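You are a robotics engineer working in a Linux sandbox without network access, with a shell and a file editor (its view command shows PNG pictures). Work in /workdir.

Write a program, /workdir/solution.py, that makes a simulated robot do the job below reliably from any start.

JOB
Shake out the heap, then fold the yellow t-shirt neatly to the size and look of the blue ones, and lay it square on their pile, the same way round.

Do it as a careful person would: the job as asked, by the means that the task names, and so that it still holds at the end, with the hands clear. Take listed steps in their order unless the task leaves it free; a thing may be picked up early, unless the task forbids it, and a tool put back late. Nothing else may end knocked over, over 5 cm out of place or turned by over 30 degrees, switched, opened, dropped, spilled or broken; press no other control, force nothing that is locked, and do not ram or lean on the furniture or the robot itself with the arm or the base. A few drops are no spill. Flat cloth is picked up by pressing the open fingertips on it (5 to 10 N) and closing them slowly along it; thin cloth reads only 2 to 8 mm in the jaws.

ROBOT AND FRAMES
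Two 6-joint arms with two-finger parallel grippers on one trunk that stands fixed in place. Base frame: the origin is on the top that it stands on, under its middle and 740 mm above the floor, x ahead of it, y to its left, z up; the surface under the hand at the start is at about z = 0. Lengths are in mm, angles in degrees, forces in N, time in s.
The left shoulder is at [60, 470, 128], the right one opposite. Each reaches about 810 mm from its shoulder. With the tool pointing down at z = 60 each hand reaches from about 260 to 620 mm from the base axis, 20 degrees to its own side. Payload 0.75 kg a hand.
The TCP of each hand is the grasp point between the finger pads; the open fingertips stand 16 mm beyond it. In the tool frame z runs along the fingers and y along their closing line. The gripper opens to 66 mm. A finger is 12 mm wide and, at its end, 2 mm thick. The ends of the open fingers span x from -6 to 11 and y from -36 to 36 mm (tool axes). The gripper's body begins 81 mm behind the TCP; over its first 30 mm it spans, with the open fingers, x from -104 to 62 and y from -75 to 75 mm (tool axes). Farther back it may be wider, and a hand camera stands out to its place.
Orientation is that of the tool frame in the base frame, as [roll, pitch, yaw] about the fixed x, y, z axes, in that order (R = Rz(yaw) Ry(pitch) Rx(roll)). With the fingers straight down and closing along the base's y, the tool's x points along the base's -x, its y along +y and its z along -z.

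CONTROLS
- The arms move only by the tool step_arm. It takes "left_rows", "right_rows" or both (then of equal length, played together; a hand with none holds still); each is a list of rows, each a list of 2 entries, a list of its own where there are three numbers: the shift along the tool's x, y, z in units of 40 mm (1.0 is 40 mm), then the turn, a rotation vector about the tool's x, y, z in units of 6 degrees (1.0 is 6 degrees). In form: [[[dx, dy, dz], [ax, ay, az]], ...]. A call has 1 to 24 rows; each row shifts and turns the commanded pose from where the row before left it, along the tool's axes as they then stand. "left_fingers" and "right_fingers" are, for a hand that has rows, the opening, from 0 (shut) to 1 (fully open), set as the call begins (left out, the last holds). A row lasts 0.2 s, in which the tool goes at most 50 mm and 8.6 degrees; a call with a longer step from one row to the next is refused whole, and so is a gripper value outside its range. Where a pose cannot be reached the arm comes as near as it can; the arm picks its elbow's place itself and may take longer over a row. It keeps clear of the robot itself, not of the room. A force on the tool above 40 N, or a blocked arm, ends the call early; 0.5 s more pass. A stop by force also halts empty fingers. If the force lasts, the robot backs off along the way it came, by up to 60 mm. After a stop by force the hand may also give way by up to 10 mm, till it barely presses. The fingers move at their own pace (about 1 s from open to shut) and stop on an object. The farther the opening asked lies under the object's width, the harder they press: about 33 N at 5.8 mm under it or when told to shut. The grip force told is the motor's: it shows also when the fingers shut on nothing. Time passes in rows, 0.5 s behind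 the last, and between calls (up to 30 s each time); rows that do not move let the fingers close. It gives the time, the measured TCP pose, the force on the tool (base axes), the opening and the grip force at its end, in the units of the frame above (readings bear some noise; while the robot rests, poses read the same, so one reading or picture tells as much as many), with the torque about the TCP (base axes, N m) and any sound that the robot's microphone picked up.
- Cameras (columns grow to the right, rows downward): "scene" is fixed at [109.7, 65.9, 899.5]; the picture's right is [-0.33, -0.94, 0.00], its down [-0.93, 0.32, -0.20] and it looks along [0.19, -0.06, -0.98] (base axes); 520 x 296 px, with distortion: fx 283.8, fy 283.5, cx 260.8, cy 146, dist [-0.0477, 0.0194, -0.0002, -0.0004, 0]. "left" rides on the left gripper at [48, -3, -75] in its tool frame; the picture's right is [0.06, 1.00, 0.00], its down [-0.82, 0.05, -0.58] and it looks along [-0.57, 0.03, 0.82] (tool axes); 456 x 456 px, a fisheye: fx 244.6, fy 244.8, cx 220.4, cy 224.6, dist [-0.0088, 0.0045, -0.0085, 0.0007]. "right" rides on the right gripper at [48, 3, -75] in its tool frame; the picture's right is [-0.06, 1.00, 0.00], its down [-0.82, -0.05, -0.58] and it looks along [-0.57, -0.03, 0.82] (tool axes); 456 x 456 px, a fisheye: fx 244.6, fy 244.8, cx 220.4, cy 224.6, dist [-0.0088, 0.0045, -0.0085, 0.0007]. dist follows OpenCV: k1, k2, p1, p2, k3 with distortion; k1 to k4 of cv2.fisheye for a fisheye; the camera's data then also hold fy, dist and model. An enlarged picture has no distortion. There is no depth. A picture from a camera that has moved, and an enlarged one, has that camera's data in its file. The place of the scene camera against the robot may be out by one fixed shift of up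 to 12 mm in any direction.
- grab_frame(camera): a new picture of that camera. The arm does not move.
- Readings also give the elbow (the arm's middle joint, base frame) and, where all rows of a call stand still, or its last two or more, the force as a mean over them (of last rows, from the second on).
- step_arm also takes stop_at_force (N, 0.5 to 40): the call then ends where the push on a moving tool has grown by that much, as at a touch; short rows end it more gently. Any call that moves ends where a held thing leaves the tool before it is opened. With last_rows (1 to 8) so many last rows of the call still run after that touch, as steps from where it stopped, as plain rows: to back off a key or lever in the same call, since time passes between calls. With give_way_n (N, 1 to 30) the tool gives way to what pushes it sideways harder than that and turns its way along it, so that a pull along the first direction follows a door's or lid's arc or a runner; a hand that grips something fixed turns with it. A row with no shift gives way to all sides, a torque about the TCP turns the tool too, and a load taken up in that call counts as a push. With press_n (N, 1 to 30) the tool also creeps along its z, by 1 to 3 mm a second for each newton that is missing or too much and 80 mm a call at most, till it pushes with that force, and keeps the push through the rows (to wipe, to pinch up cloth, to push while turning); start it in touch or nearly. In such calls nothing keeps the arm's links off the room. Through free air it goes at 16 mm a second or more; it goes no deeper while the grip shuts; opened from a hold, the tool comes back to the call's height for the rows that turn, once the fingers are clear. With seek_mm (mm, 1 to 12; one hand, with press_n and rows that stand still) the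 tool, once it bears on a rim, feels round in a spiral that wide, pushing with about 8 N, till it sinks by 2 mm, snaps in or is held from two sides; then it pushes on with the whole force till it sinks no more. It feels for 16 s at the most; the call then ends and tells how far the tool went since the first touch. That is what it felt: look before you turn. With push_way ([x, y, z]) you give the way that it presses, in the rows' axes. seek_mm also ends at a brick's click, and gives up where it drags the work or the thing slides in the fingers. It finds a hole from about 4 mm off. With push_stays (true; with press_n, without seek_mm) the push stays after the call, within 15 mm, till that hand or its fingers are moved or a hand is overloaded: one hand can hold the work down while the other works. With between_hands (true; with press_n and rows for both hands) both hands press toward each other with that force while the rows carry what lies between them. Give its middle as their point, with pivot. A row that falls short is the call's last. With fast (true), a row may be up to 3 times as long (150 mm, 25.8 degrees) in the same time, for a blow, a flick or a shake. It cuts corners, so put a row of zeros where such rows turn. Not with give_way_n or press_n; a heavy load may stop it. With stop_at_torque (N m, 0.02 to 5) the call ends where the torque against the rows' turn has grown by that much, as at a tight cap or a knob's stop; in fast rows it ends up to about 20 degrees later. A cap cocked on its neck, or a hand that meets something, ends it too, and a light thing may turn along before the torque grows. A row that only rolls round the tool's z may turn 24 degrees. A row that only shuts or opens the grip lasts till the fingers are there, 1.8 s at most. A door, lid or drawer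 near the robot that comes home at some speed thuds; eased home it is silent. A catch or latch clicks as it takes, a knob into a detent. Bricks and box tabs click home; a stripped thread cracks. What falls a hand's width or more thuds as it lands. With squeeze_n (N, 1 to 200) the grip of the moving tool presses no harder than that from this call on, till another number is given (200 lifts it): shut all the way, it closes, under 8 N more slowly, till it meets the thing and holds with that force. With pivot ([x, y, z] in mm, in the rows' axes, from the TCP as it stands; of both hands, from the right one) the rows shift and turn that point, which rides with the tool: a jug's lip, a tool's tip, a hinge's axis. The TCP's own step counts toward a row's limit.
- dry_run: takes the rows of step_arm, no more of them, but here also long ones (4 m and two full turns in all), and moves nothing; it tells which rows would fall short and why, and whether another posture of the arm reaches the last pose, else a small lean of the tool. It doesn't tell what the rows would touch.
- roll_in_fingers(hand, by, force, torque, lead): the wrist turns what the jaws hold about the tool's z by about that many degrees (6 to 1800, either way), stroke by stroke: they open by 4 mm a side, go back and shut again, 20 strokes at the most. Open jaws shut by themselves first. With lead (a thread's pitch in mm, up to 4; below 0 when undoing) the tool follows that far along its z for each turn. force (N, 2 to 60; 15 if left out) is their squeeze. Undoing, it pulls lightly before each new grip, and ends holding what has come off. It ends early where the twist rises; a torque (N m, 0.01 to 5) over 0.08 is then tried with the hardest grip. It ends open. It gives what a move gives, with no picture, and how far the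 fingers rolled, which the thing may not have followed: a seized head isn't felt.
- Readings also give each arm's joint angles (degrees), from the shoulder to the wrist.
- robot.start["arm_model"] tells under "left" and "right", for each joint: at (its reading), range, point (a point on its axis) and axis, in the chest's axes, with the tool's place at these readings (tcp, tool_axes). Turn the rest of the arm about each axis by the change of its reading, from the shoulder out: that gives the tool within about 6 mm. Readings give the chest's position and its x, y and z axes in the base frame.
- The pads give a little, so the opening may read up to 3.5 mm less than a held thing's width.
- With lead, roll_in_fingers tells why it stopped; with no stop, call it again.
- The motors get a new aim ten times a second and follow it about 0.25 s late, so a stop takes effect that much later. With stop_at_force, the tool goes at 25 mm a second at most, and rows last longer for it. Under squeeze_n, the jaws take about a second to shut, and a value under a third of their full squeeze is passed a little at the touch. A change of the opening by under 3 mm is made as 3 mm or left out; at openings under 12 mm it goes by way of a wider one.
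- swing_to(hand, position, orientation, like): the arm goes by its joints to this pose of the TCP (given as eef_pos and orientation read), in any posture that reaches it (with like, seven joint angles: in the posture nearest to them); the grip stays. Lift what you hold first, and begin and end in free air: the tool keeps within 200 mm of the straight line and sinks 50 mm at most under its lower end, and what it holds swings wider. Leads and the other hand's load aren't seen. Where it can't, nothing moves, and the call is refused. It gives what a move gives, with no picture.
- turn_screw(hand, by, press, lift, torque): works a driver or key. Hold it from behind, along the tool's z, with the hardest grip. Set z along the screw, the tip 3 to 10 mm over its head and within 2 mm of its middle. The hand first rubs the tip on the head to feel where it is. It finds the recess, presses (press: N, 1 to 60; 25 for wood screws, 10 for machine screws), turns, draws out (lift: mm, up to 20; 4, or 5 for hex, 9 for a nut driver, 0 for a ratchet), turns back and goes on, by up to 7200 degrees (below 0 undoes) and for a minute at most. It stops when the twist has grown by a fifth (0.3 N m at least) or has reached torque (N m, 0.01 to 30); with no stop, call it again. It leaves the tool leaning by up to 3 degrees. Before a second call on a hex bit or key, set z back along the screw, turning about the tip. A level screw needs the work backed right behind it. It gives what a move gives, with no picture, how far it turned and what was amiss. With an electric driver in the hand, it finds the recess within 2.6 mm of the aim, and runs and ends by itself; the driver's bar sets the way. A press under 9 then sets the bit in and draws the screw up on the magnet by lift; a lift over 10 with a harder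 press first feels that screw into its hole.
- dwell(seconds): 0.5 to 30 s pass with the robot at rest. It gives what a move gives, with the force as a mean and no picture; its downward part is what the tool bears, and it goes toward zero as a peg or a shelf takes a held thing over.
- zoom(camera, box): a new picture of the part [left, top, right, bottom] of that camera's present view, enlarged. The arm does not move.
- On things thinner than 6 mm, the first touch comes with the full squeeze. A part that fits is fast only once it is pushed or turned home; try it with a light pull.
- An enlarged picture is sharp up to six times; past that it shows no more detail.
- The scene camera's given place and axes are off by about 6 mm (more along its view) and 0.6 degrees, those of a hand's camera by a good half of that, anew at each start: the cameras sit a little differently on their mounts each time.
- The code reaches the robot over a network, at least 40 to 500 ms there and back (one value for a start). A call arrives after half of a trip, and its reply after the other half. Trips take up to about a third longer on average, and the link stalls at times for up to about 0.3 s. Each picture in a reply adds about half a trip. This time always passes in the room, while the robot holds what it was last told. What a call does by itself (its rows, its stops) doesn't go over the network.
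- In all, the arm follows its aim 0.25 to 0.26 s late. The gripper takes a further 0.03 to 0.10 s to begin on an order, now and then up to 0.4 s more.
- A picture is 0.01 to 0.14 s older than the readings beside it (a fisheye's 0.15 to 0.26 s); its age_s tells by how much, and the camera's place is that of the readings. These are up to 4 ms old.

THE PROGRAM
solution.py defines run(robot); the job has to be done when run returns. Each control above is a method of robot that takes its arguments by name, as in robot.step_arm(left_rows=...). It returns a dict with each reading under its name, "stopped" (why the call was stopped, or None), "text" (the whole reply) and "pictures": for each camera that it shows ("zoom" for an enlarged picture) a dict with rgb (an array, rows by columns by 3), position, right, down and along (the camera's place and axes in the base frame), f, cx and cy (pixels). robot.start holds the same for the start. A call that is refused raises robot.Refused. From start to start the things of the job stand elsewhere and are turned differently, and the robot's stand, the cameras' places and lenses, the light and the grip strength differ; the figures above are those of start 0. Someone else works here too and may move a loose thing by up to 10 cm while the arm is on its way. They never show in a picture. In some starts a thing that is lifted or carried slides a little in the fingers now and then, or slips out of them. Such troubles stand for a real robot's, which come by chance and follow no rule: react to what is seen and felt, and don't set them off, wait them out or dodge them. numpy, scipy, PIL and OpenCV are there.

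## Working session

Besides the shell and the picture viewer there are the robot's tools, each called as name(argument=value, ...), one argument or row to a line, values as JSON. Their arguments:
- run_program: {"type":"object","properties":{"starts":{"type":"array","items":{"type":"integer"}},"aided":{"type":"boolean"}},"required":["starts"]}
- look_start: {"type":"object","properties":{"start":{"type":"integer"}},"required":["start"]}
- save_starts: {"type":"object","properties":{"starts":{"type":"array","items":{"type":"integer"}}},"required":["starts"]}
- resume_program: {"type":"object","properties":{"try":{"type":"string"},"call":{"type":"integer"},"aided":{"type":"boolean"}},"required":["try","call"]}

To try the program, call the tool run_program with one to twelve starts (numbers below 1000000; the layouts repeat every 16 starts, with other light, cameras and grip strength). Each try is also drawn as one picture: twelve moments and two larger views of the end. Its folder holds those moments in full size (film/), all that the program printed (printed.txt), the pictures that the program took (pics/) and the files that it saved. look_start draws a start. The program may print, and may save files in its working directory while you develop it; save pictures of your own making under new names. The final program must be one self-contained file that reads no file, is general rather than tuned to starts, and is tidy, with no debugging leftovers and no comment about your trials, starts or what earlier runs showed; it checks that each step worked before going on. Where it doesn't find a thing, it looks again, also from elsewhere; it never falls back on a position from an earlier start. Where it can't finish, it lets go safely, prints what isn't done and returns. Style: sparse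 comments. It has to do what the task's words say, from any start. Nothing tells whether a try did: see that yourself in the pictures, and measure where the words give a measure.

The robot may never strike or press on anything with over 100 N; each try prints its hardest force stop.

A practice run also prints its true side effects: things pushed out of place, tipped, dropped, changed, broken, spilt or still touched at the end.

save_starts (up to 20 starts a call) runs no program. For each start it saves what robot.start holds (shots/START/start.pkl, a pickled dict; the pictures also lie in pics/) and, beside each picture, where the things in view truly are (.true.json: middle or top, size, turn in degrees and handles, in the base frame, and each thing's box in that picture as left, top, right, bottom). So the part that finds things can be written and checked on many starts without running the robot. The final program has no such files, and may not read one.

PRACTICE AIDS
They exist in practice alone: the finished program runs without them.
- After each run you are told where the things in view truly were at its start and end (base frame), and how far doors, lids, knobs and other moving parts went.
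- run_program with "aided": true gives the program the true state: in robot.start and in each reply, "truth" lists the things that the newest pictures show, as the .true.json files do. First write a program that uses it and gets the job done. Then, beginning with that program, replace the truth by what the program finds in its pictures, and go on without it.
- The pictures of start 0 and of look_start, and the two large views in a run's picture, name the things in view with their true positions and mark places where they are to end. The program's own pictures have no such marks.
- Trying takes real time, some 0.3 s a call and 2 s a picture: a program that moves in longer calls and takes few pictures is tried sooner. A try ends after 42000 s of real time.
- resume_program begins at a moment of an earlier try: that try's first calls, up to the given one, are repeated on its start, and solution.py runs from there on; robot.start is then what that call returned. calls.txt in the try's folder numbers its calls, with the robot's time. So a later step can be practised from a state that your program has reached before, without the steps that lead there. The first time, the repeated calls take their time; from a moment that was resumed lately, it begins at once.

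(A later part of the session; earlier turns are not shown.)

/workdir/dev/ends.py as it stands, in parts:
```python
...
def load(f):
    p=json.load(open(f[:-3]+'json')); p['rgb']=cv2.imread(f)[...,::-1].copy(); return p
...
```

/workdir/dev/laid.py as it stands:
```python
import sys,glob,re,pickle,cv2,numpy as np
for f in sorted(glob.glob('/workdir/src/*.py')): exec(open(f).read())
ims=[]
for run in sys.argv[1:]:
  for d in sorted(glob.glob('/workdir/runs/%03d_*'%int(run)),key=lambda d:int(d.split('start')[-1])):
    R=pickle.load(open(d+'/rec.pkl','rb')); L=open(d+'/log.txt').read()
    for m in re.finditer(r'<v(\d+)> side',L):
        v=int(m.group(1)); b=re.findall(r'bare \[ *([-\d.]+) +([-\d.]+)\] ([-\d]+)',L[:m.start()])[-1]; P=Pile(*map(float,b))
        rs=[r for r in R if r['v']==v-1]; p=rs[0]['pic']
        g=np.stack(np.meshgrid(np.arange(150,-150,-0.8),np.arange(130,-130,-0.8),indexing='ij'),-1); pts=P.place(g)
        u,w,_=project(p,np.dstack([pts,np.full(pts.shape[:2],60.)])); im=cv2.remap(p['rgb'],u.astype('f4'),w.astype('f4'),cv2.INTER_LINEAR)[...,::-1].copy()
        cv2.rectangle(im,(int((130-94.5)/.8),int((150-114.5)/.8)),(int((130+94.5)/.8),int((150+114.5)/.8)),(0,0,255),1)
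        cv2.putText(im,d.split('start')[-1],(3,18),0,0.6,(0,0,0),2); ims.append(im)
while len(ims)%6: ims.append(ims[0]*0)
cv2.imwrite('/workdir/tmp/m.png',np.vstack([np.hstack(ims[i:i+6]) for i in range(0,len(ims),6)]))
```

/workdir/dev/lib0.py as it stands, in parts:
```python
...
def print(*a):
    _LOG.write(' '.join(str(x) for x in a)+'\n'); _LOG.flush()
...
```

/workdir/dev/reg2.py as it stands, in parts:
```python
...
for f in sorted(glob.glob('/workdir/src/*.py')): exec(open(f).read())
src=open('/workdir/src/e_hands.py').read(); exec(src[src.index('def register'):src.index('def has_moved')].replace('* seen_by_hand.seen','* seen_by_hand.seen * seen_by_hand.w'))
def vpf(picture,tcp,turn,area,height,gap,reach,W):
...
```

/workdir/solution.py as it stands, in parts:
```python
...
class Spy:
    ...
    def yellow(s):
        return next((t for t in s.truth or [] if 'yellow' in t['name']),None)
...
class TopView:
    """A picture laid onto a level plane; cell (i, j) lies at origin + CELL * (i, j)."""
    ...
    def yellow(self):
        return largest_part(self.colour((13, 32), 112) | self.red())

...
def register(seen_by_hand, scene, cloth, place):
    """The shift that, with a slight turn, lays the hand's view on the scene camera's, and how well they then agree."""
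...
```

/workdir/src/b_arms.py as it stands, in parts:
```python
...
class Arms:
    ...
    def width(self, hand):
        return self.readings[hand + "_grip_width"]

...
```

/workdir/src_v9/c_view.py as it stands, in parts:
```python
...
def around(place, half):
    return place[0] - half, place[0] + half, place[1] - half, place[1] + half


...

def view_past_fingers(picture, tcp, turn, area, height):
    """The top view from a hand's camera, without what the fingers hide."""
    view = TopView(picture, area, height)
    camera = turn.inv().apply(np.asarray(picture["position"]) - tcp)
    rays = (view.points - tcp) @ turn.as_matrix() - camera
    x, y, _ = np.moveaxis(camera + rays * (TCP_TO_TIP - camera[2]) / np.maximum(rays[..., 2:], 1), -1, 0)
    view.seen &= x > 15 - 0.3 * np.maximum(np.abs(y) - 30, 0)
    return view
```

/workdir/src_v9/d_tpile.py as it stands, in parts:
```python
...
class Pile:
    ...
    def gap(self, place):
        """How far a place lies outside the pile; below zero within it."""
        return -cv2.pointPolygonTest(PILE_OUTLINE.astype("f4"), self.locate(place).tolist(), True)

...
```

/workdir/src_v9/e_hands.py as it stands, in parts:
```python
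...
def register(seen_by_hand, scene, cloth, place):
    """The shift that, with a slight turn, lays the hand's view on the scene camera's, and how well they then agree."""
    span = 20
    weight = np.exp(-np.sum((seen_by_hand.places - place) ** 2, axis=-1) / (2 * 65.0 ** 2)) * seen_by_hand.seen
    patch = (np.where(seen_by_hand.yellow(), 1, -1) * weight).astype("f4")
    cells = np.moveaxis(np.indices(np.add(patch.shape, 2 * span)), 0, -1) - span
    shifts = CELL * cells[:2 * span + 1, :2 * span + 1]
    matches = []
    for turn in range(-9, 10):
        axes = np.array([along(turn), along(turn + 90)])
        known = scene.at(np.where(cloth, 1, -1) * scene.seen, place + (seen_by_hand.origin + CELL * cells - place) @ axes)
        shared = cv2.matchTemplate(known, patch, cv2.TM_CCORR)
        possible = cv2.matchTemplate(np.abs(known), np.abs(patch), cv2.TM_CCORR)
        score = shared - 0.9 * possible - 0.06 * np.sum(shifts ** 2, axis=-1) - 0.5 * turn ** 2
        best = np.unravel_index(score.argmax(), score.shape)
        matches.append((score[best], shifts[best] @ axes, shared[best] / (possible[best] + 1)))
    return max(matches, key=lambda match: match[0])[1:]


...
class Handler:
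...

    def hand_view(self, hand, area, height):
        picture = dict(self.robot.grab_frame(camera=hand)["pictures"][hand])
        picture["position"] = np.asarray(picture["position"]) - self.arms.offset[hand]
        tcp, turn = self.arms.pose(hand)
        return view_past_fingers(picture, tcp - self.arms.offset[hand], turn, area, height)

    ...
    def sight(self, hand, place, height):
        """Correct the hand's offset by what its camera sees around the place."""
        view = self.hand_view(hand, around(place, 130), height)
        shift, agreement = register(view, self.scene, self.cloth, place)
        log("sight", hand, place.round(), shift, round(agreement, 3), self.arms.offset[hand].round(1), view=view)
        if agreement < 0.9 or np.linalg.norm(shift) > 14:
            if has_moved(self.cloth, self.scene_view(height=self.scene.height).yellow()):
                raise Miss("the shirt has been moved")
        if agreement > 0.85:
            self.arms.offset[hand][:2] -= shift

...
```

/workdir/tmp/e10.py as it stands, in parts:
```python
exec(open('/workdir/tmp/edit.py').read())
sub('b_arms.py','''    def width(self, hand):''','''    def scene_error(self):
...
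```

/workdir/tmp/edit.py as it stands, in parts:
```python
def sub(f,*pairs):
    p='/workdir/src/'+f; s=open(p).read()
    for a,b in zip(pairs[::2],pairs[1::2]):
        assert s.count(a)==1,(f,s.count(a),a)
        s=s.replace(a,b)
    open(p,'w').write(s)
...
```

```bash
cd /workdir && cat > tmp/e.py <<'E'
exec(open('/workdir/tmp/edit.py').read())
sub('c_view.py',"def view_past_fingers(picture, tcp, turn, area, height):","def view_past_fingers(picture, tcp, turn, area, height, gap):",
'''without what the fingers hide."""''','''without what the fingers hide on both sides of a gap."""''',
"    view.seen &= x > 15 - 0.3 * np.maximum(np.abs(y) - 30, 0)\n","    view.seen &= x > np.where(np.abs(y) < gap / 2, -20, 15 - 0.3 * np.maximum(np.abs(y) - 30, 0))\n")
sub('e_hands.py',"def hand_view(self, hand, area, height):","def hand_view(self, hand, area, height, gap=0.0):",
"turn, area, height)\n\n    def view_from","turn, area, height, gap)\n\n    def view_from",
"self.hand_view(hand, around(place, 130), height)","self.hand_view(hand, around(place, 130), height, self.arms.width(hand) - 10)",
'''    weight = np.exp(-np.sum((seen_by_hand.places - place) ** 2, axis=-1) / (2 * 65.0 ** 2)) * seen_by_hand.seen
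''','''    rays = seen_by_hand.points - seen_by_hand.camera
    nearness = np.exp(-np.sum((seen_by_hand.places - place) ** 2, axis=-1) / (2 * 65.0 ** 2))
    weight = 2 * nearness * (rays[..., 2] / np.linalg.norm(rays, axis=-1)) ** 4 * seen_by_hand.seen
''')
E
python3 tmp/e.py; cat dev/x19.py; bash dev/build.sh x19;  python3 dev/mock.py 12 37:61:7 44:112:2 44:112:6 44:112:9 44:112:12 44:112:17 30:0:22 44:112:17 30:0:20 30:0:22 30:0:20 30:0:20 30:0:22 30:0:20 30:0:28 47:143:16 | tail -3
```

```text
TIME_LIMIT=900.0
def run(robot):
    undone=Job(Spy(robot)).do(); log("END",undone); print("END",undone)
Looking again: the shirt is still bunched
END the shirt is not folded and stacked: the shirt does not lie open
mock done 303 calls 719 s; cpu 11.4
```

```bash
cd /workdir && cat > tmp/t.py <<'E'
import os,pickle,sys
os.chdir('/workdir/tmp/mock_start12'); sys.path.insert(0,'/workdir')
import solution as M, numpy as np
R=pickle.load(open('/workdir/runs/048_start154/rec.pkl','rb'))
sc=M.TopView([r for r in R if r['v']==16 and r['name']=='zoom'][-1]['pic']); r=[r for r in R if r['v']==18 and r['k'].get('camera')=='right'][-1]
off=np.array([2.1,3.9,2.8]); p=dict(r['pic']); p['position']=np.asarray(p['position'])-off; pl=np.array([309.,-85])
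v=M.view_past_fingers(p,np.array(r['read']['right_eef_pos'])-off,M.Rotation.from_euler('xyz',r['read']['right_orientation'],degrees=True),M.around(pl,130),7,36)
print(M.register(v,sc,sc.yellow(),pl))
E
python3 tmp/t.py
```

```text
(array([-22.,   6.]), np.float32(0.97723764))
```

run_program(
  starts=[160,161,162,164,166,168,169,170,171,173,174,175],
  aided=true,
)

```text
start 160: the program ran to its end; ended at 244 s after 130 calls; force stops 0; side effects: none; picture: runs/050_start160/film.png
truly, at the start (base frame, mm): yellow t-shirt middle [224.0, 17.0, 32.0], its own corners (two of the hem, then the upper outer ends) [[220.0, 96.0, 1.0], [228.0, 24.0, 1.0], [126.0, -32.0, 1.0], [301.0, 72.0, 1.0]], the middle of its top edge [202.0, -67.0, 5.0], 21% lying open; folded blue t-shirt middle [310.0, -349.0, 31.0], turned 93.0 degrees; folded blue t-shirt middle [298.0, -355.0, 10.0], turned 91.0 degrees
truly, at the end (base frame, mm): yellow t-shirt middle [319.0, -341.0, 56.0], its own corners (two of the hem, then the upper outer ends) [[235.0, -413.0, 47.0], [236.0, -318.0, 44.0], [296.0, -402.0, 65.0], [270.0, -326.0, 47.0]], the middle of its top edge [207.0, -364.0, 43.0], 28% lying open; folded blue t-shirt middle [310.0, -346.0, 31.0], turned 98.0 degrees; folded blue t-shirt middle [298.0, -356.0, 10.0], turned 96.0 degrees
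END None

start 161: the program ran to its end; ended at 272 s after 127 calls; force stops 0; side effects: none; picture: runs/050_start161/film.png
truly, at the start (base frame, mm): yellow t-shirt middle [252.0, -30.0, 35.0], its own corners (two of the hem, then the upper outer ends) [[208.0, -23.0, 1.0], [258.0, -3.0, 2.0], [368.0, -21.0, 1.0], [212.0, -88.0, 1.0]], the middle of its top edge [282.0, -31.0, 56.0], 18% lying open; folded blue t-shirt middle [339.0, -425.0, 31.0], turned 81.0 degrees; folded blue t-shirt middle [329.0, -422.0, 10.0], turned 79.0 degrees
truly, at the end (base frame, mm): yellow t-shirt middle [348.0, -418.0, 56.0], its own corners (two of the hem, then the upper outer ends) [[256.0, -458.0, 62.0], [254.0, -387.0, 53.0], [302.0, -474.0, 62.0], [317.0, -383.0, 54.0]], the middle of its top edge [243.0, -424.0, 45.0], 26% lying open; folded blue t-shirt middle [339.0, -422.0, 31.0], turned 91.0 degrees; folded blue t-shirt middle [328.0, -425.0, 10.0], turned 90.0 degrees
END None

start 162: the program ran to its end; ended at 256 s after 135 calls; force stops 0; side effects: none; picture: runs/050_start162/film.png
truly, at the start (base frame, mm): yellow t-shirt middle [274.0, -33.0, 32.0], its own corners (two of the hem, then the upper outer ends) [[270.0, 46.0, 1.0], [278.0, -26.0, 1.0], [176.0, -82.0, 1.0], [351.0, 22.0, 1.0]], the middle of its top edge [252.0, -117.0, 5.0], 21% lying open; folded blue t-shirt middle [305.0, -359.0, 31.0], turned 115.0 degrees; folded blue t-shirt middle [298.0, -365.0, 10.0], turned 112.0 degrees
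truly, at the end (base frame, mm): yellow t-shirt middle [315.0, -362.0, 54.0], its own corners (two of the hem, then the upper outer ends) [[249.0, -449.0, 55.0], [204.0, -351.0, 46.0], [288.0, -413.0, 62.0], [267.0, -350.0, 48.0]], the middle of its top edge [214.0, -404.0, 43.0], 29% lying open; folded blue t-shirt middle [306.0, -360.0, 31.0], turned 117.0 degrees; folded blue t-shirt middle [298.0, -361.0, 10.0], turned 115.0 degrees
END None

start 164: the program ran to its end; ended at 260 s after 136 calls; force stops 0; side effects: none; picture: runs/050_start164/film.png
truly, at the start (base frame, mm): yellow t-shirt middle [202.0, 20.0, 35.0], its own corners (two of the hem, then the upper outer ends) [[158.0, 27.0, 1.0], [208.0, 47.0, 2.0], [318.0, 29.0, 1.0], [162.0, -38.0, 1.0]], the middle of its top edge [232.0, 19.0, 56.0], 18% lying open; folded blue t-shirt middle [308.0, -346.0, 31.0], turned 117.0 degrees; folded blue t-shirt middle [302.0, -351.0, 10.0], turned 114.0 degrees
truly, at the end (base frame, mm): yellow t-shirt middle [318.0, -335.0, 56.0], its own corners (two of the hem, then the upper outer ends) [[257.0, -422.0, 46.0], [217.0, -334.0, 55.0], [285.0, -403.0, 67.0], [251.0, -340.0, 55.0]], the middle of its top edge [215.0, -380.0, 43.0], 27% lying open; folded blue t-shirt middle [312.0, -336.0, 31.0], turned 119.0 degrees; folded blue t-shirt middle [305.0, -340.0, 10.0], turned 116.0 degrees
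END None

start 166: the program ran to its end; ended at 239 s after 133 calls; force stops 0; side effects: none; picture: runs/050_start166/film.png
truly, at the start (base frame, mm): yellow t-shirt middle [228.0, 20.0, 35.0], its own corners (two of the hem, then the upper outer ends) [[272.0, 13.0, 1.0], [222.0, -7.0, 2.0], [112.0, 10.0, 1.0], [268.0, 78.0, 1.0]], the middle of its top edge [198.0, 21.0, 56.0], 18% lying open; folded blue t-shirt middle [305.0, -332.0, 31.0], turned 66.0 degrees; folded blue t-shirt middle [296.0, -337.0, 10.0], turned 64.0 degrees
truly, at the end (base frame, mm): yellow t-shirt middle [321.0, -337.0, 55.0], its own corners (two of the hem, then the upper outer ends) [[214.0, -372.0, 53.0], [242.0, -302.0, 60.0], [261.0, -363.0, 59.0], [291.0, -297.0, 52.0]], the middle of its top edge [213.0, -318.0, 43.0], 27% lying open; folded blue t-shirt middle [304.0, -335.0, 31.0], turned 78.0 degrees; folded blue t-shirt middle [296.0, -331.0, 10.0], turned 76.0 degrees
END None

start 168: the program ran to its end; ended at 215 s after 129 calls; force stops 0; side effects: none; picture: runs/050_start168/film.png
truly, at the start (base frame, mm): yellow t-shirt middle [252.0, 20.0, 35.0], its own corners (two of the hem, then the upper outer ends) [[208.0, 27.0, 1.0], [258.0, 47.0, 2.0], [368.0, 29.0, 1.0], [212.0, -38.0, 1.0]], the middle of its top edge [282.0, 19.0, 56.0], 18% lying open; folded blue t-shirt middle [268.0, -294.0, 31.0], turned 123.0 degrees; folded blue t-shirt middle [263.0, -299.0, 10.0], turned 120.0 degrees
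truly, at the end (base frame, mm): yellow t-shirt middle [282.0, -278.0, 55.0], its own corners (two of the hem, then the upper outer ends) [[237.0, -364.0, 46.0], [193.0, -271.0, 53.0], [279.0, -363.0, 61.0], [227.0, -267.0, 49.0]], the middle of its top edge [194.0, -355.0, 43.0], 28% lying open; folded blue t-shirt middle [273.0, -282.0, 31.0], turned 129.0 degrees; folded blue t-shirt middle [269.0, -288.0, 10.0], turned 127.0 degrees
END None

start 169: the program ran to its end; ended at 212 s after 128 calls; force stops 0; side effects: none; picture: runs/050_start169/film.png
truly, at the start (base frame, mm): yellow t-shirt middle [252.0, -30.0, 35.0], its own corners (two of the hem, then the upper outer ends) [[208.0, -23.0, 1.0], [258.0, -3.0, 2.0], [368.0, -21.0, 1.0], [212.0, -88.0, 1.0]], the middle of its top edge [282.0, -31.0, 56.0], 18% lying open; folded blue t-shirt middle [306.0, -360.0, 31.0], turned 86.0 degrees; folded blue t-shirt middle [296.0, -359.0, 10.0], turned 84.0 degrees
truly, at the end (base frame, mm): yellow t-shirt middle [315.0, -336.0, 56.0], its own corners (two of the hem, then the upper outer ends) [[238.0, -387.0, 48.0], [231.0, -321.0, 47.0], [270.0, -403.0, 65.0], [292.0, -322.0, 47.0]], the middle of its top edge [199.0, -359.0, 43.0], 27% lying open; folded blue t-shirt middle [306.0, -338.0, 31.0], turned 97.0 degrees; folded blue t-shirt middle [295.0, -347.0, 10.0], turned 96.0 degrees
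END None

start 170: the program ran to its end; ended at 766 s after 413 calls; force stops 0; side effects: none; picture: runs/050_start170/film.png
truly, at the start (base frame, mm): yellow t-shirt middle [202.0, 20.0, 35.0], its own corners (two of the hem, then the upper outer ends) [[158.0, 27.0, 1.0], [208.0, 47.0, 2.0], [318.0, 29.0, 1.0], [162.0, -38.0, 1.0]], the middle of its top edge [232.0, 19.0, 56.0], 18% lying open; folded blue t-shirt middle [283.0, -318.0, 31.0], turned 118.0 degrees; folded blue t-shirt middle [276.0, -323.0, 10.0], turned 115.0 degrees
truly, at the end (base frame, mm): yellow t-shirt middle [303.0, -307.0, 54.0], its own corners (two of the hem, then the upper outer ends) [[244.0, -397.0, 49.0], [202.0, -288.0, 47.0], [265.0, -380.0, 61.0], [245.0, -282.0, 51.0]], the middle of its top edge [203.0, -355.0, 43.0], 28% lying open; folded blue t-shirt middle [287.0, -314.0, 31.0], turned 117.0 degrees; folded blue t-shirt middle [280.0, -316.0, 10.0], turned 115.0 degrees
Starting over, as the shirt lies on the pile, but its edges are off the pile's
Looking again: the right hand has not got all the cloth
END None

start 171: the program ran to its end; ended at 555 s after 307 calls; force stops 0; side effects: none; picture: runs/050_start171/film.png
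truly, at the start (base frame, mm): yellow t-shirt middle [252.0, -30.0, 35.0], its own corners (two of the hem, then the upper outer ends) [[208.0, -23.0, 1.0], [258.0, -3.0, 2.0], [368.0, -21.0, 1.0], [212.0, -88.0, 1.0]], the middle of its top edge [282.0, -31.0, 56.0], 18% lying open; folded blue t-shirt middle [316.0, -422.0, 31.0], turned 79.0 degrees; folded blue t-shirt middle [306.0, -420.0, 10.0], turned 76.0 degrees
truly, at the end (base frame, mm): yellow t-shirt middle [320.0, -419.0, 56.0], its own corners (two of the hem, then the upper outer ends) [[221.0, -450.0, 55.0], [243.0, -370.0, 51.0], [270.0, -467.0, 67.0], [278.0, -386.0, 57.0]], the middle of its top edge [208.0, -395.0, 43.0], 28% lying open; folded blue t-shirt middle [314.0, -425.0, 31.0], turned 85.0 degrees; folded blue t-shirt middle [303.0, -423.0, 10.0], turned 84.0 degrees
Starting over, as the shirt lies on the pile, but its collar is off the middle
Starting over, as the shirt is not folded and stacked: the left hand has not got all the cloth
END None

start 173: the program ran to its end; ended at 229 s after 140 calls; force stops 0; side effects: none; picture: runs/050_start173/film.png
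truly, at the start (base frame, mm): yellow t-shirt middle [274.0, 17.0, 32.0], its own corners (two of the hem, then the upper outer ends) [[270.0, 96.0, 1.0], [278.0, 24.0, 1.0], [176.0, -32.0, 1.0], [351.0, 72.0, 1.0]], the middle of its top edge [252.0, -67.0, 5.0], 21% lying open; folded blue t-shirt middle [273.0, -326.0, 31.0], turned 93.0 degrees; folded blue t-shirt middle [261.0, -332.0, 10.0], turned 90.0 degrees
truly, at the end (base frame, mm): yellow t-shirt middle [279.0, -313.0, 55.0], its own corners (two of the hem, then the upper outer ends) [[185.0, -364.0, 47.0], [180.0, -279.0, 53.0], [252.0, -354.0, 63.0], [244.0, -290.0, 51.0]], the middle of its top edge [171.0, -326.0, 43.0], 27% lying open; folded blue t-shirt middle [271.0, -309.0, 31.0], turned 97.0 degrees; folded blue t-shirt middle [258.0, -319.0, 10.0], turned 94.0 degrees
END None

start 174: the program ran to its end; ended at 295 s after 161 calls; force stops 0; side effects: none; picture: runs/050_start174/film.png
truly, at the start (base frame, mm): yellow t-shirt middle [206.0, 23.0, 32.0], its own corners (two of the hem, then the upper outer ends) [[210.0, -56.0, 1.0], [202.0, 16.0, 1.0], [304.0, 72.0, 1.0], [129.0, -32.0, 1.0]], the middle of its top edge [228.0, 107.0, 5.0], 21% lying open; folded blue t-shirt middle [325.0, -353.0, 31.0], turned 88.0 degrees; folded blue t-shirt middle [315.0, -353.0, 10.0], turned 85.0 degrees
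truly, at the end (base frame, mm): yellow t-shirt middle [323.0, -353.0, 56.0], its own corners (two of the hem, then the upper outer ends) [[222.0, -377.0, 51.0], [255.0, -329.0, 62.0], [288.0, -414.0, 62.0], [290.0, -309.0, 52.0]], the middle of its top edge [218.0, -343.0, 45.0], 25% lying open; folded blue t-shirt middle [312.0, -350.0, 31.0], turned 88.0 degrees; folded blue t-shirt middle [302.0, -348.0, 10.0], turned 86.0 degrees
END None

start 175: the program ran to its end; ended at 926 s after 514 calls; force stops 0; side effects: none; picture: runs/050_start175/film.png
truly, at the start (base frame, mm): yellow t-shirt middle [228.0, 20.0, 35.0], its own corners (two of the hem, then the upper outer ends) [[272.0, 13.0, 1.0], [222.0, -7.0, 2.0], [112.0, 10.0, 1.0], [268.0, 78.0, 1.0]], the middle of its top edge [198.0, 21.0, 56.0], 18% lying open; folded blue t-shirt middle [254.0, -301.0, 31.0], turned 86.0 degrees; folded blue t-shirt middle [244.0, -301.0, 10.0], turned 84.0 degrees
truly, at the end (base frame, mm): yellow t-shirt middle [277.0, -309.0, 55.0], its own corners (two of the hem, then the upper outer ends) [[184.0, -361.0, 49.0], [197.0, -222.0, 43.0], [215.0, -357.0, 63.0], [232.0, -290.0, 50.0]], the middle of its top edge [161.0, -313.0, 43.0], 29% lying open; folded blue t-shirt middle [261.0, -306.0, 31.0], turned 94.0 degrees; folded blue t-shirt middle [250.0, -313.0, 10.0], turned 93.0 degrees
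Starting over, as the shirt lies on the pile, but its size is off
Starting over, as the shirt lies on the pile, but it lies askew
END None
```

```bash
cd /workdir; python3 dev/story.py 50 | cut -c1-300; python3 dev/sep.py 50 | head -15; python3 dev/laid.py 50
```

```text
== 160 end t 243.7 
   v02 t3 fit0.41 -- (126,-85,78,284,-8) STOP:stopped in row 2 (left hand): the held t w3.8 rope444 w3.5 
   v06 t62 fit0.895 -- (210,90,211,42,57) lay364 w3.5/3.0 
   v10 t93 fit0.965 FU (228,46,270,-3,121) lay383 w3.0/2.7 
   v14 t119 fit0.975 F- (233,115,276,2,82) w2.4 
   t147 <v17> strip 438 [185, 175, 163] 1.9 w3.8/2.7 
   t177 <v25> half 223 [185, 182] 1.9 -82 push 90 150 4 
   t193 <v29> half 223 [185, 183] 1.3 -82 w6.2/5.9 
   t230 <v36> laid [0.22 0.26 0.43 0.58 0.14 0.11 0.47 0.07] [([296.0, -192.0, 31.0 push 270 156 0
== 161 end t 271.2 
   v02 t3 fit0.386 -- (187,6,239,-0,0) w3.4 rope425 w3.9 
   v06 t64 fit0.931 -- (150,96,223,44,51) lay352 w3.1/4.2 
   v10 t98 fit0.942 FU (226,25,260,6,117) lay387 w7.8/3.4 
   v14 t130 fit0.964 F- (235,111,276,1,87) w3.1 
   t160 <v17> strip 441 [185, 174, 162] 2.3 w3.6/3.4 
   t194 <v25> half 222 [186, 184] 1.6 -78 push 90 252 23 
   t213 <v29> half 222 [186, 184] 2.2 -78 w6.2/6.5 
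   t255 <v36> laid [0.29 0.21 0.33 0.46 0.17 0.11 0.2  0.11] [([307.0, -175.0, 31.0 push 270 252 -23
== 162 end t 255.1 
   v02 t3 fit0.395 -- (335,-94,218,180,0) w3.6 rope443 w3.4 
   v06 t60 fit0.914 -- (199,104,217,45,53) lay360 STOP:stopped in row 1 (right hand): the held  w2.7/2.3 
   v10 t93 fit0.948 FU (255,48,267,-1,117) lay380 w3.1/7.1 
   v14 t124 fit0.97 F- (255,118,275,1,83) w2.7 
   t150 <v17> strip 434 [186, 176, 168] 2.6 w3.1/3.6 
   t177 <v25> half 216 [185, 179] 1.8 -76 push 90 168 -20 
   t193 <v29> half 216 [185, 179] 1.7 -76 w6.9/6.1 
   t240 <v37> laid [0.28 0.38 0.6  0.61 0.23 0.11 0.18 0.14] [([261.0, -184.0, 31.0 push 270 186 17
== 164 end t 259.8 
   v02 t3 fit0.34 -- (163,112,222,360,-0) w2.7 rope438 w3.3 
   v06 t59 fit0.945 -- (164,115,220,44,46) lay360 STOP:stopped in row 1 (right hand): the held  w3.0/3.3 
   v10 t95 fit0.937 FU (244,63,268,1,123) lay377 w3.0/6.9 
   v14 t128 fit0.965 F- (244,123,278,-0,86) w2.7 
   t151 <v17> strip 437 [180, 168, 167] 4.3 w3.3/3.3 
   t177 <v25> half 218 [181, 176] 1.7 -79 push 90 156 -19 
   t198 <v29> half 218 [181, 176] 1.8 -79 w6.0/5.4 
   t246 <v36> laid [0.79 0.36 0.52 0.08 0.14 0.63 0.35 0.31] [([278.0, -201.0, 31.0 push 270 156 23
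== 166 end t 238.8 
   v02 t2 fit0.386 -- (310,-46,48,0,0) STOP:stopped in row 2 (left hand): the held t w4.0 rope448 w3.1 
   v06 t57 fit0.882 -- (218,95,209,46,44) lay361 w3.7/8.1 
   v10 t93 fit0.935 FU (247,59,266,3,124) lay383 w3.4/3.4 
   v14 t119 fit0.957 F- (251,112,273,3,89) w3.1 
   t143 <v17> strip 447 [186, 169, 156] 4.5 w3.4/3.4 
   t167 <v25> half 220 [187, 174] 3.7 -84 push 90 156 42 
   t183 <v29> half 221 [187, 174] 4.2 -84 w6.8/5.6 
   t226 <v37> laid [0.44 0.45 0.58 0.11 0.54 0.11 0.34 0.28] [([302.0, -180.0, 31.0 push 270 144 -35
== 168 end t 215.1 
   v02 t2 fit0.348 -- (221,74,235,0,0) w3.1 rope419 w7.3 
   v06 t56 fit0.933 -- (182,86,228,40,67) lay359 w3.2/4.2 
   v10 t85 fit0.962 FU (257,88,265,-1,126) lay384 w3.4/3.1 
   v14 t108 fit0.963 F- (266,114,278,-0,83) w3.2 
   t130 <v17> strip 433 [168, 164, 164] 2.4 w2.9/3.1 
   t151 <v25> half 220 [172, 171] 1.8 -76 push 90 114 -31 
   t165 <v29> half 221 [172, 171] 2.5 -76 w6.1/6.1 
   t202 <v36> laid [0.36 0.17 0.6  0.01 0.14 0.42 0.56 0.23] [([237.0, -177.0, 31.0 push 270 126 26
== 169 end t 211.9 
   v02 t2 fit0.361 -- (216,35,232,360,0) w3.1 rope437 w3.4 
   v06 t51 fit0.941 -- (160,90,225,38,51) lay357 STOP:stopped in row 1 (right hand): the held  w1.7/3.1 
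   v10 t76 fit0.962 FU (247,31,268,-3,130) lay381 w2.7/3.4 
   v14 t100 fit0.97 F- (243,99,274,3,82) w3.1 
   t121 <v17> strip 431 [175, 169, 159] 2.9 w3.4/3.1 
   t148 <v25> half 223 [175, 177] 1.3 -83 push 90 168 15 
   t163 <v29> half 223 [175, 177] 2.1 -83 w6.5/6.1 
   t199 <v36> laid [0.49 0.53 0.54 0.36 0.36 0.11 0.33 0.06] [([280.0, -194.0, 31.0 push 270 162 -15
== 170 end t 765.9 
   v02 t2 fit0.364 -- (148,72,230,360,0) w7.6 rope455 w3.2 
   v06 t58 fit0.939 -- (174,104,218,46,46) lay360 w3.0/3.8 
   v10 t89 fit0.966 FU (254,69,269,-4,150) lay385 w3.2/3.5 
   v14 t114 fit0.972 F- (243,106,277,0,84) w3.2 
   t135 <v17> strip 440 [177, 171, 171] 6.8 w2.4/3.2 
   t159 <v25> half 224 [184, 181] 1.9 -78 push 90 150 -32 
   t174 <v29> half 224 [184, 181] 1.9 -77 w6.5/5.7 
   t216 <v37> laid [1.09 0.85 0.79 1.07 0.14 0.42 0.51 0.15] [([267.0, -168.0, 31.0 !, but its edges are off the pile's w3.0 push 270 150 32 
   v41 t256 fit0.715 -- (429,235,74,-0,-0) w3.5 rope409 w7.3 
   v45 t315 fit0.75 -- (84,51,194,72,-2) w3.5 rope448 w5.9 
   v49 t370 fit0.771 -- (114,106,302,320,-7) w3.2 rope428 w3.8 
   v53 t419 fit0.917 -U (201,104,135,131,67) w3.0 rope414 w3.8 
   v57 t467 fit0.951 -- (220,108,-2,273,117) lay428 w7.0/2.2 
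   v61 t505 fit0.873 -U (172,102,219,45,41) lay346 w2.4/3.5 
   v65 t539 fit0.929 -- (252,61,262,6,136) lay359 w3.2/3.2 
   v69 t565 fit0.967 FU (250,75,271,355,133) lay389 w3.5/2.4 !the right hand has not got all the cloth 
   v73 t580 fit0.966 FU (254,75,272,353,123) lay389 w3.5/3.2 
   v77 t609 fit0.966 F- (238,111,276,1,80) w3.5 
   t634 <v80> strip 439 [169, 161, 164] 5.0 w3.0/3.0 
   t658 <v88> half 223 [185, 174] 1.3 -79 push 90 150 -32 
   t673 <v92> half 223 [185, 174] 1.0 -79 w6.5/6.2 
   t715 <v100> laid [0.96 0.37 0.68 0.48 0.35 0.11 0.52 0.16] [([267.0, -160.0, 31. push 270 156 33 push 180 48 -14 push 270 102 -6 push 90 108 -6
== 171 end t 554.3 
   v03 t7 fit0.355 -- (200,25,235,0,-0) w3.2 rope450 w2.9 
   v07 t58 fit0.94 -- (161,80,217,43,52) lay358 w3.5/3.2 
   v11 t85 fit0.968 FU (249,40,273,-6,138) lay386 STOP:stopped in row 2 (left hand): the held t w3.5/3.5 
   v15 t113 fit0.97 F- (241,117,280,360,84) w2.9 
   t137 <v18> strip 438 [187, 175, 162] 1.3 w4.1/3.8 
   t160 <v26> half 220 [186, 180] 3.7 -76 push 90 228 27 
   t186 <v31> half 220 [186, 180] 3.8 -76 w6.7/5.5 
   t234 <v39> laid [0.49 0.16 0.57 0.22 0.14 1.16 0.61 0.14] [([297.0, -198.0, 31.0 !, but its collar is off the middle w0.0 !d stacked: the left hand has not got all t w7.8 push 270 222 -27 
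   v45 t307 fit0.0 -- (277,314,272,357,12) w3.2 rope473 STOP:stopped in row 1 (right hand): the held  w2.9 
   v49 t357 fit0.93 -- (232,106,209,47,68) lay366 w3.5/3.5 
   v53 t387 fit0.967 FU (250,42,271,357,133) lay385 STOP:stopped in row 2 (right hand): the held  w8.1/3.8 
   v57 t417 fit0.973 F- (249,117,279,0,88) w3.2 
   t442 <v60> strip 436 [179, 173, 165] 1.0 w3.8/3.2 
   t470 <v68> half 222 [186, 177] 2.8 -76 push 90 228 21 
   t496 <v73> half 222 [186, 177] 2.4 -76 w6.7/5.5 
   t536 <v80> laid [0.71 0.35 0.54 0.48 0.12 0.74 0.96 0.34] [([292.0, -198.0, 31.0 push 270 228 -21
== 173 end t 228.7 
   v02 t2 fit0.406 -- (237,-68,189,180,-0) w3.8 rope433 w7.0 
   v06 t64 fit0.932 -- (170,119,218,45,43) lay353 STOP:stopped in row 1 (right hand): the held  w2.8/3.4 
   v10 t93 fit0.944 FU (243,63,261,364,125) lay376 w3.0/3.0 
   v14 t117 fit0.97 F- (250,128,275,2,88) w2.5 
   t138 <v17> strip 437 [179, 167, 160] 1.9 w4.2/3.5 
   t162 <v25> half 220 [185, 177] 3.5 -77 push 90 120 0 
   t176 <v29> half 219 [185, 177] 3.4 -77 w6.7/6.8 
   t216 <v37> laid [0.18 0.31 0.41 0.24 0.47 0.   0.17 0.2 ] [([266.0, -192.0, 31.0 push 270 126 4
== 174 end t 294.7 
   v02 t3 fit0.401 -- (180,87,217,-0,-0) w4.4 rope443 w3.2 
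   v06 t59 fit0.927 -- (196,116,213,47,51) lay359 STOP:stopped in row 1 (right hand): the held  w2.8/2.4 
   v10 t94 fit0.926 -U (266,61,265,4,124) lay361 w4.0/3.2 
   v14 t121 fit0.953 F- (267,32,266,0,141) lay374 STOP:stopped in row 2 (left hand): the held t w3.2/8.4 
   v18 t150 fit0.964 FU (271,46,268,358,138) lay389 w7.6/7.6 
   v22 t180 fit0.968 F- (253,123,276,-1,82) w3.2 
   t203 <v25> strip 441 [177, 167, 160] 2.0 w3.2/3.6 
   t227 <v33> half 218 [177, 174] 1.0 -81 push 90 174 21 
   t243 <v37> half 218 [177, 174] 1.3 -81 w6.4/8.0 
   t282 <v44> laid [0.21 0.29 0.43 0.18 0.44 0.53 0.31 0.05] [([308.0, -183.0, 31.0 push 270 174 -16
== 175 end t 926.0 
   v02 t2 fit0.377 -- (300,-27,56,-0,0) w5.1 rope413 w4.6 
   v06 t52 fit0.96 -- (202,79,-2,269,85) lay441 w7.3/2.4 
   v10 t85 fit0.849 -- (190,93,220,41,50) lay362 w3.0/3.0 
   v14 t113 fit0.951 FU (249,55,265,-0,127) lay381 w3.5/3.5 
   v18 t136 fit0.969 F- (242,111,278,-1,88) w7.6 
   t162 <v21> strip 440 [179, 172, 167] 2.4 w3.0/2.7 
   t184 <v29> half 227 [182, 178] 1.5 -84 push 90 120 0 push 0 18 -4 
   t213 <v34> half 227 [182, 178] 1.5 -84 w6.2/4.9 
   t252 <v42> laid [0.91 1.07 0.8  0.83 0.18 0.11 0.33 0.14] [([263.0, -179.0, 31.0 !, but its size is off STOP:stopped in row 2 (left hand): the held t w3.5 push 270 120 -7 
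   v46 t290 fit0.68 -- (433,274,265,180,-0) w3.0 rope429 w8.4 
   v50 t344 fit0.937 -U (116,71,54,212,8) w3.2 rope415 w3.5 
   v54 t394 fit0.85 -U (175,84,223,42,58) lay357 w4.1/3.8 
   v58 t421 fit0.964 F- (246,41,264,360,136) lay363 w3.5/3.8 
   v62 t445 fit0.966 FU (249,61,273,-5,131) lay389 STOP:stopped in row 2 (right hand): the held  w3.5/4.6 
   v66 t470 fit0.97 F- (239,118,280,-0,80) w3.5 
   t497 <v69> strip 439 [171, 167, 170] 2.5 w3.5/3.2 
   t519 <v77> half 227 [173, 179] 2.3 -74 push 90 120 0 
   t533 <v81> half 227 [173, 179] 2.3 -74 w5.9/5.7 
   t573 <v89> laid [0.84 1.29 0.82 1.37 0.23 0.   0.36 0.11] [([264.0, -184.0, 31.0 !, but it lies askew w8.4 push 270 114 -7 
   v93 t615 fit0.641 -- (273,316,255,-0,-1) w3.0 rope470 w3.2 
   v97 t664 fit0.939 -U (209,112,134,128,67) w3.5 rope410 w3.5 
   v101 t712 fit0.847 -U (153,93,226,41,49) lay355 w3.0/8.1 
   v105 t748 fit0.965 F- (261,44,270,357,146) lay368 STOP:stopped in row 1 (right hand): the held  w2.4/3.2 
   v109 t776 fit0.966 FU (257,56,271,357,140) lay390 w3.5/5.9 
   v113 t805 fit0.967 F- (239,119,279,-0,87) w7.8 
   t835 <v116> strip 441 [175, 169, 171] 2.7 w2.7/3.0 
   t858 <v124> half 231 [176, 174] 1.4 -77 push 90 126 0 
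   t872 <v128> half 231 [177, 173] 1.0 -77 w6.5/5.7 
   t914 <v136> laid [0.68 0.89 0.79 0.96 0.15 0.21 0.28 0.23] [([251.0, -182.0, 31. push 270 120 -4
start span dlift dhang dend Dx Dy angpick anghang hx hy ha sq top foldw
[[166 109  -4  10   0  -4   6   4  -4 -24  -4  -5  58  80 161]
 [162 114  -7  11   7  -3  10   5  -2 -20   3   5  60  78 162]
 [174 104  -2  15   8  -4  -1   2  -2  -4  -3   2  43  74 162]
 [171 105   0  17   9  -6  -4  -4  -1 -12   6   0  57  79 174]
 [160 122  -1  13  10   3   9   6   0  -6   2   3  43  77 164]
 [161 114  -5  16  12  -7  -1   1  -3  -5   7  -1  33  76 161]
 [173 113   0  13  12   4   4   2   1  -7  13   0  41  77 168]
 [170 109   1  14  12   0  -4  -4   2 -20   2   8  79  76 164]
 [168 102   1  19  14   5  -4  -2  -2 -11   1   3  60  75 157]
 [169 100  -1  20  14  -7 -19  -9  -2  -8   1   3  54  77 153]
 [175 104  -1  17  15  -6   4   3  -2 -23   6   5  80  75 159]
 [164 103   0  20  16  -3 -20 -12  -3  -6  -1  -4  52  80 159]]
[167.8 108.3  -1.6  15.4  10.8  -2.3  -1.7  -0.7  -1.5 -12.2   2.8   1.6  55.   77.  162. ]
[ 4.9  6.3  2.2  3.3  4.2  4.2  9.3  5.4  1.7  7.2  4.5  3.6 13.7  1.9  5.1]
```

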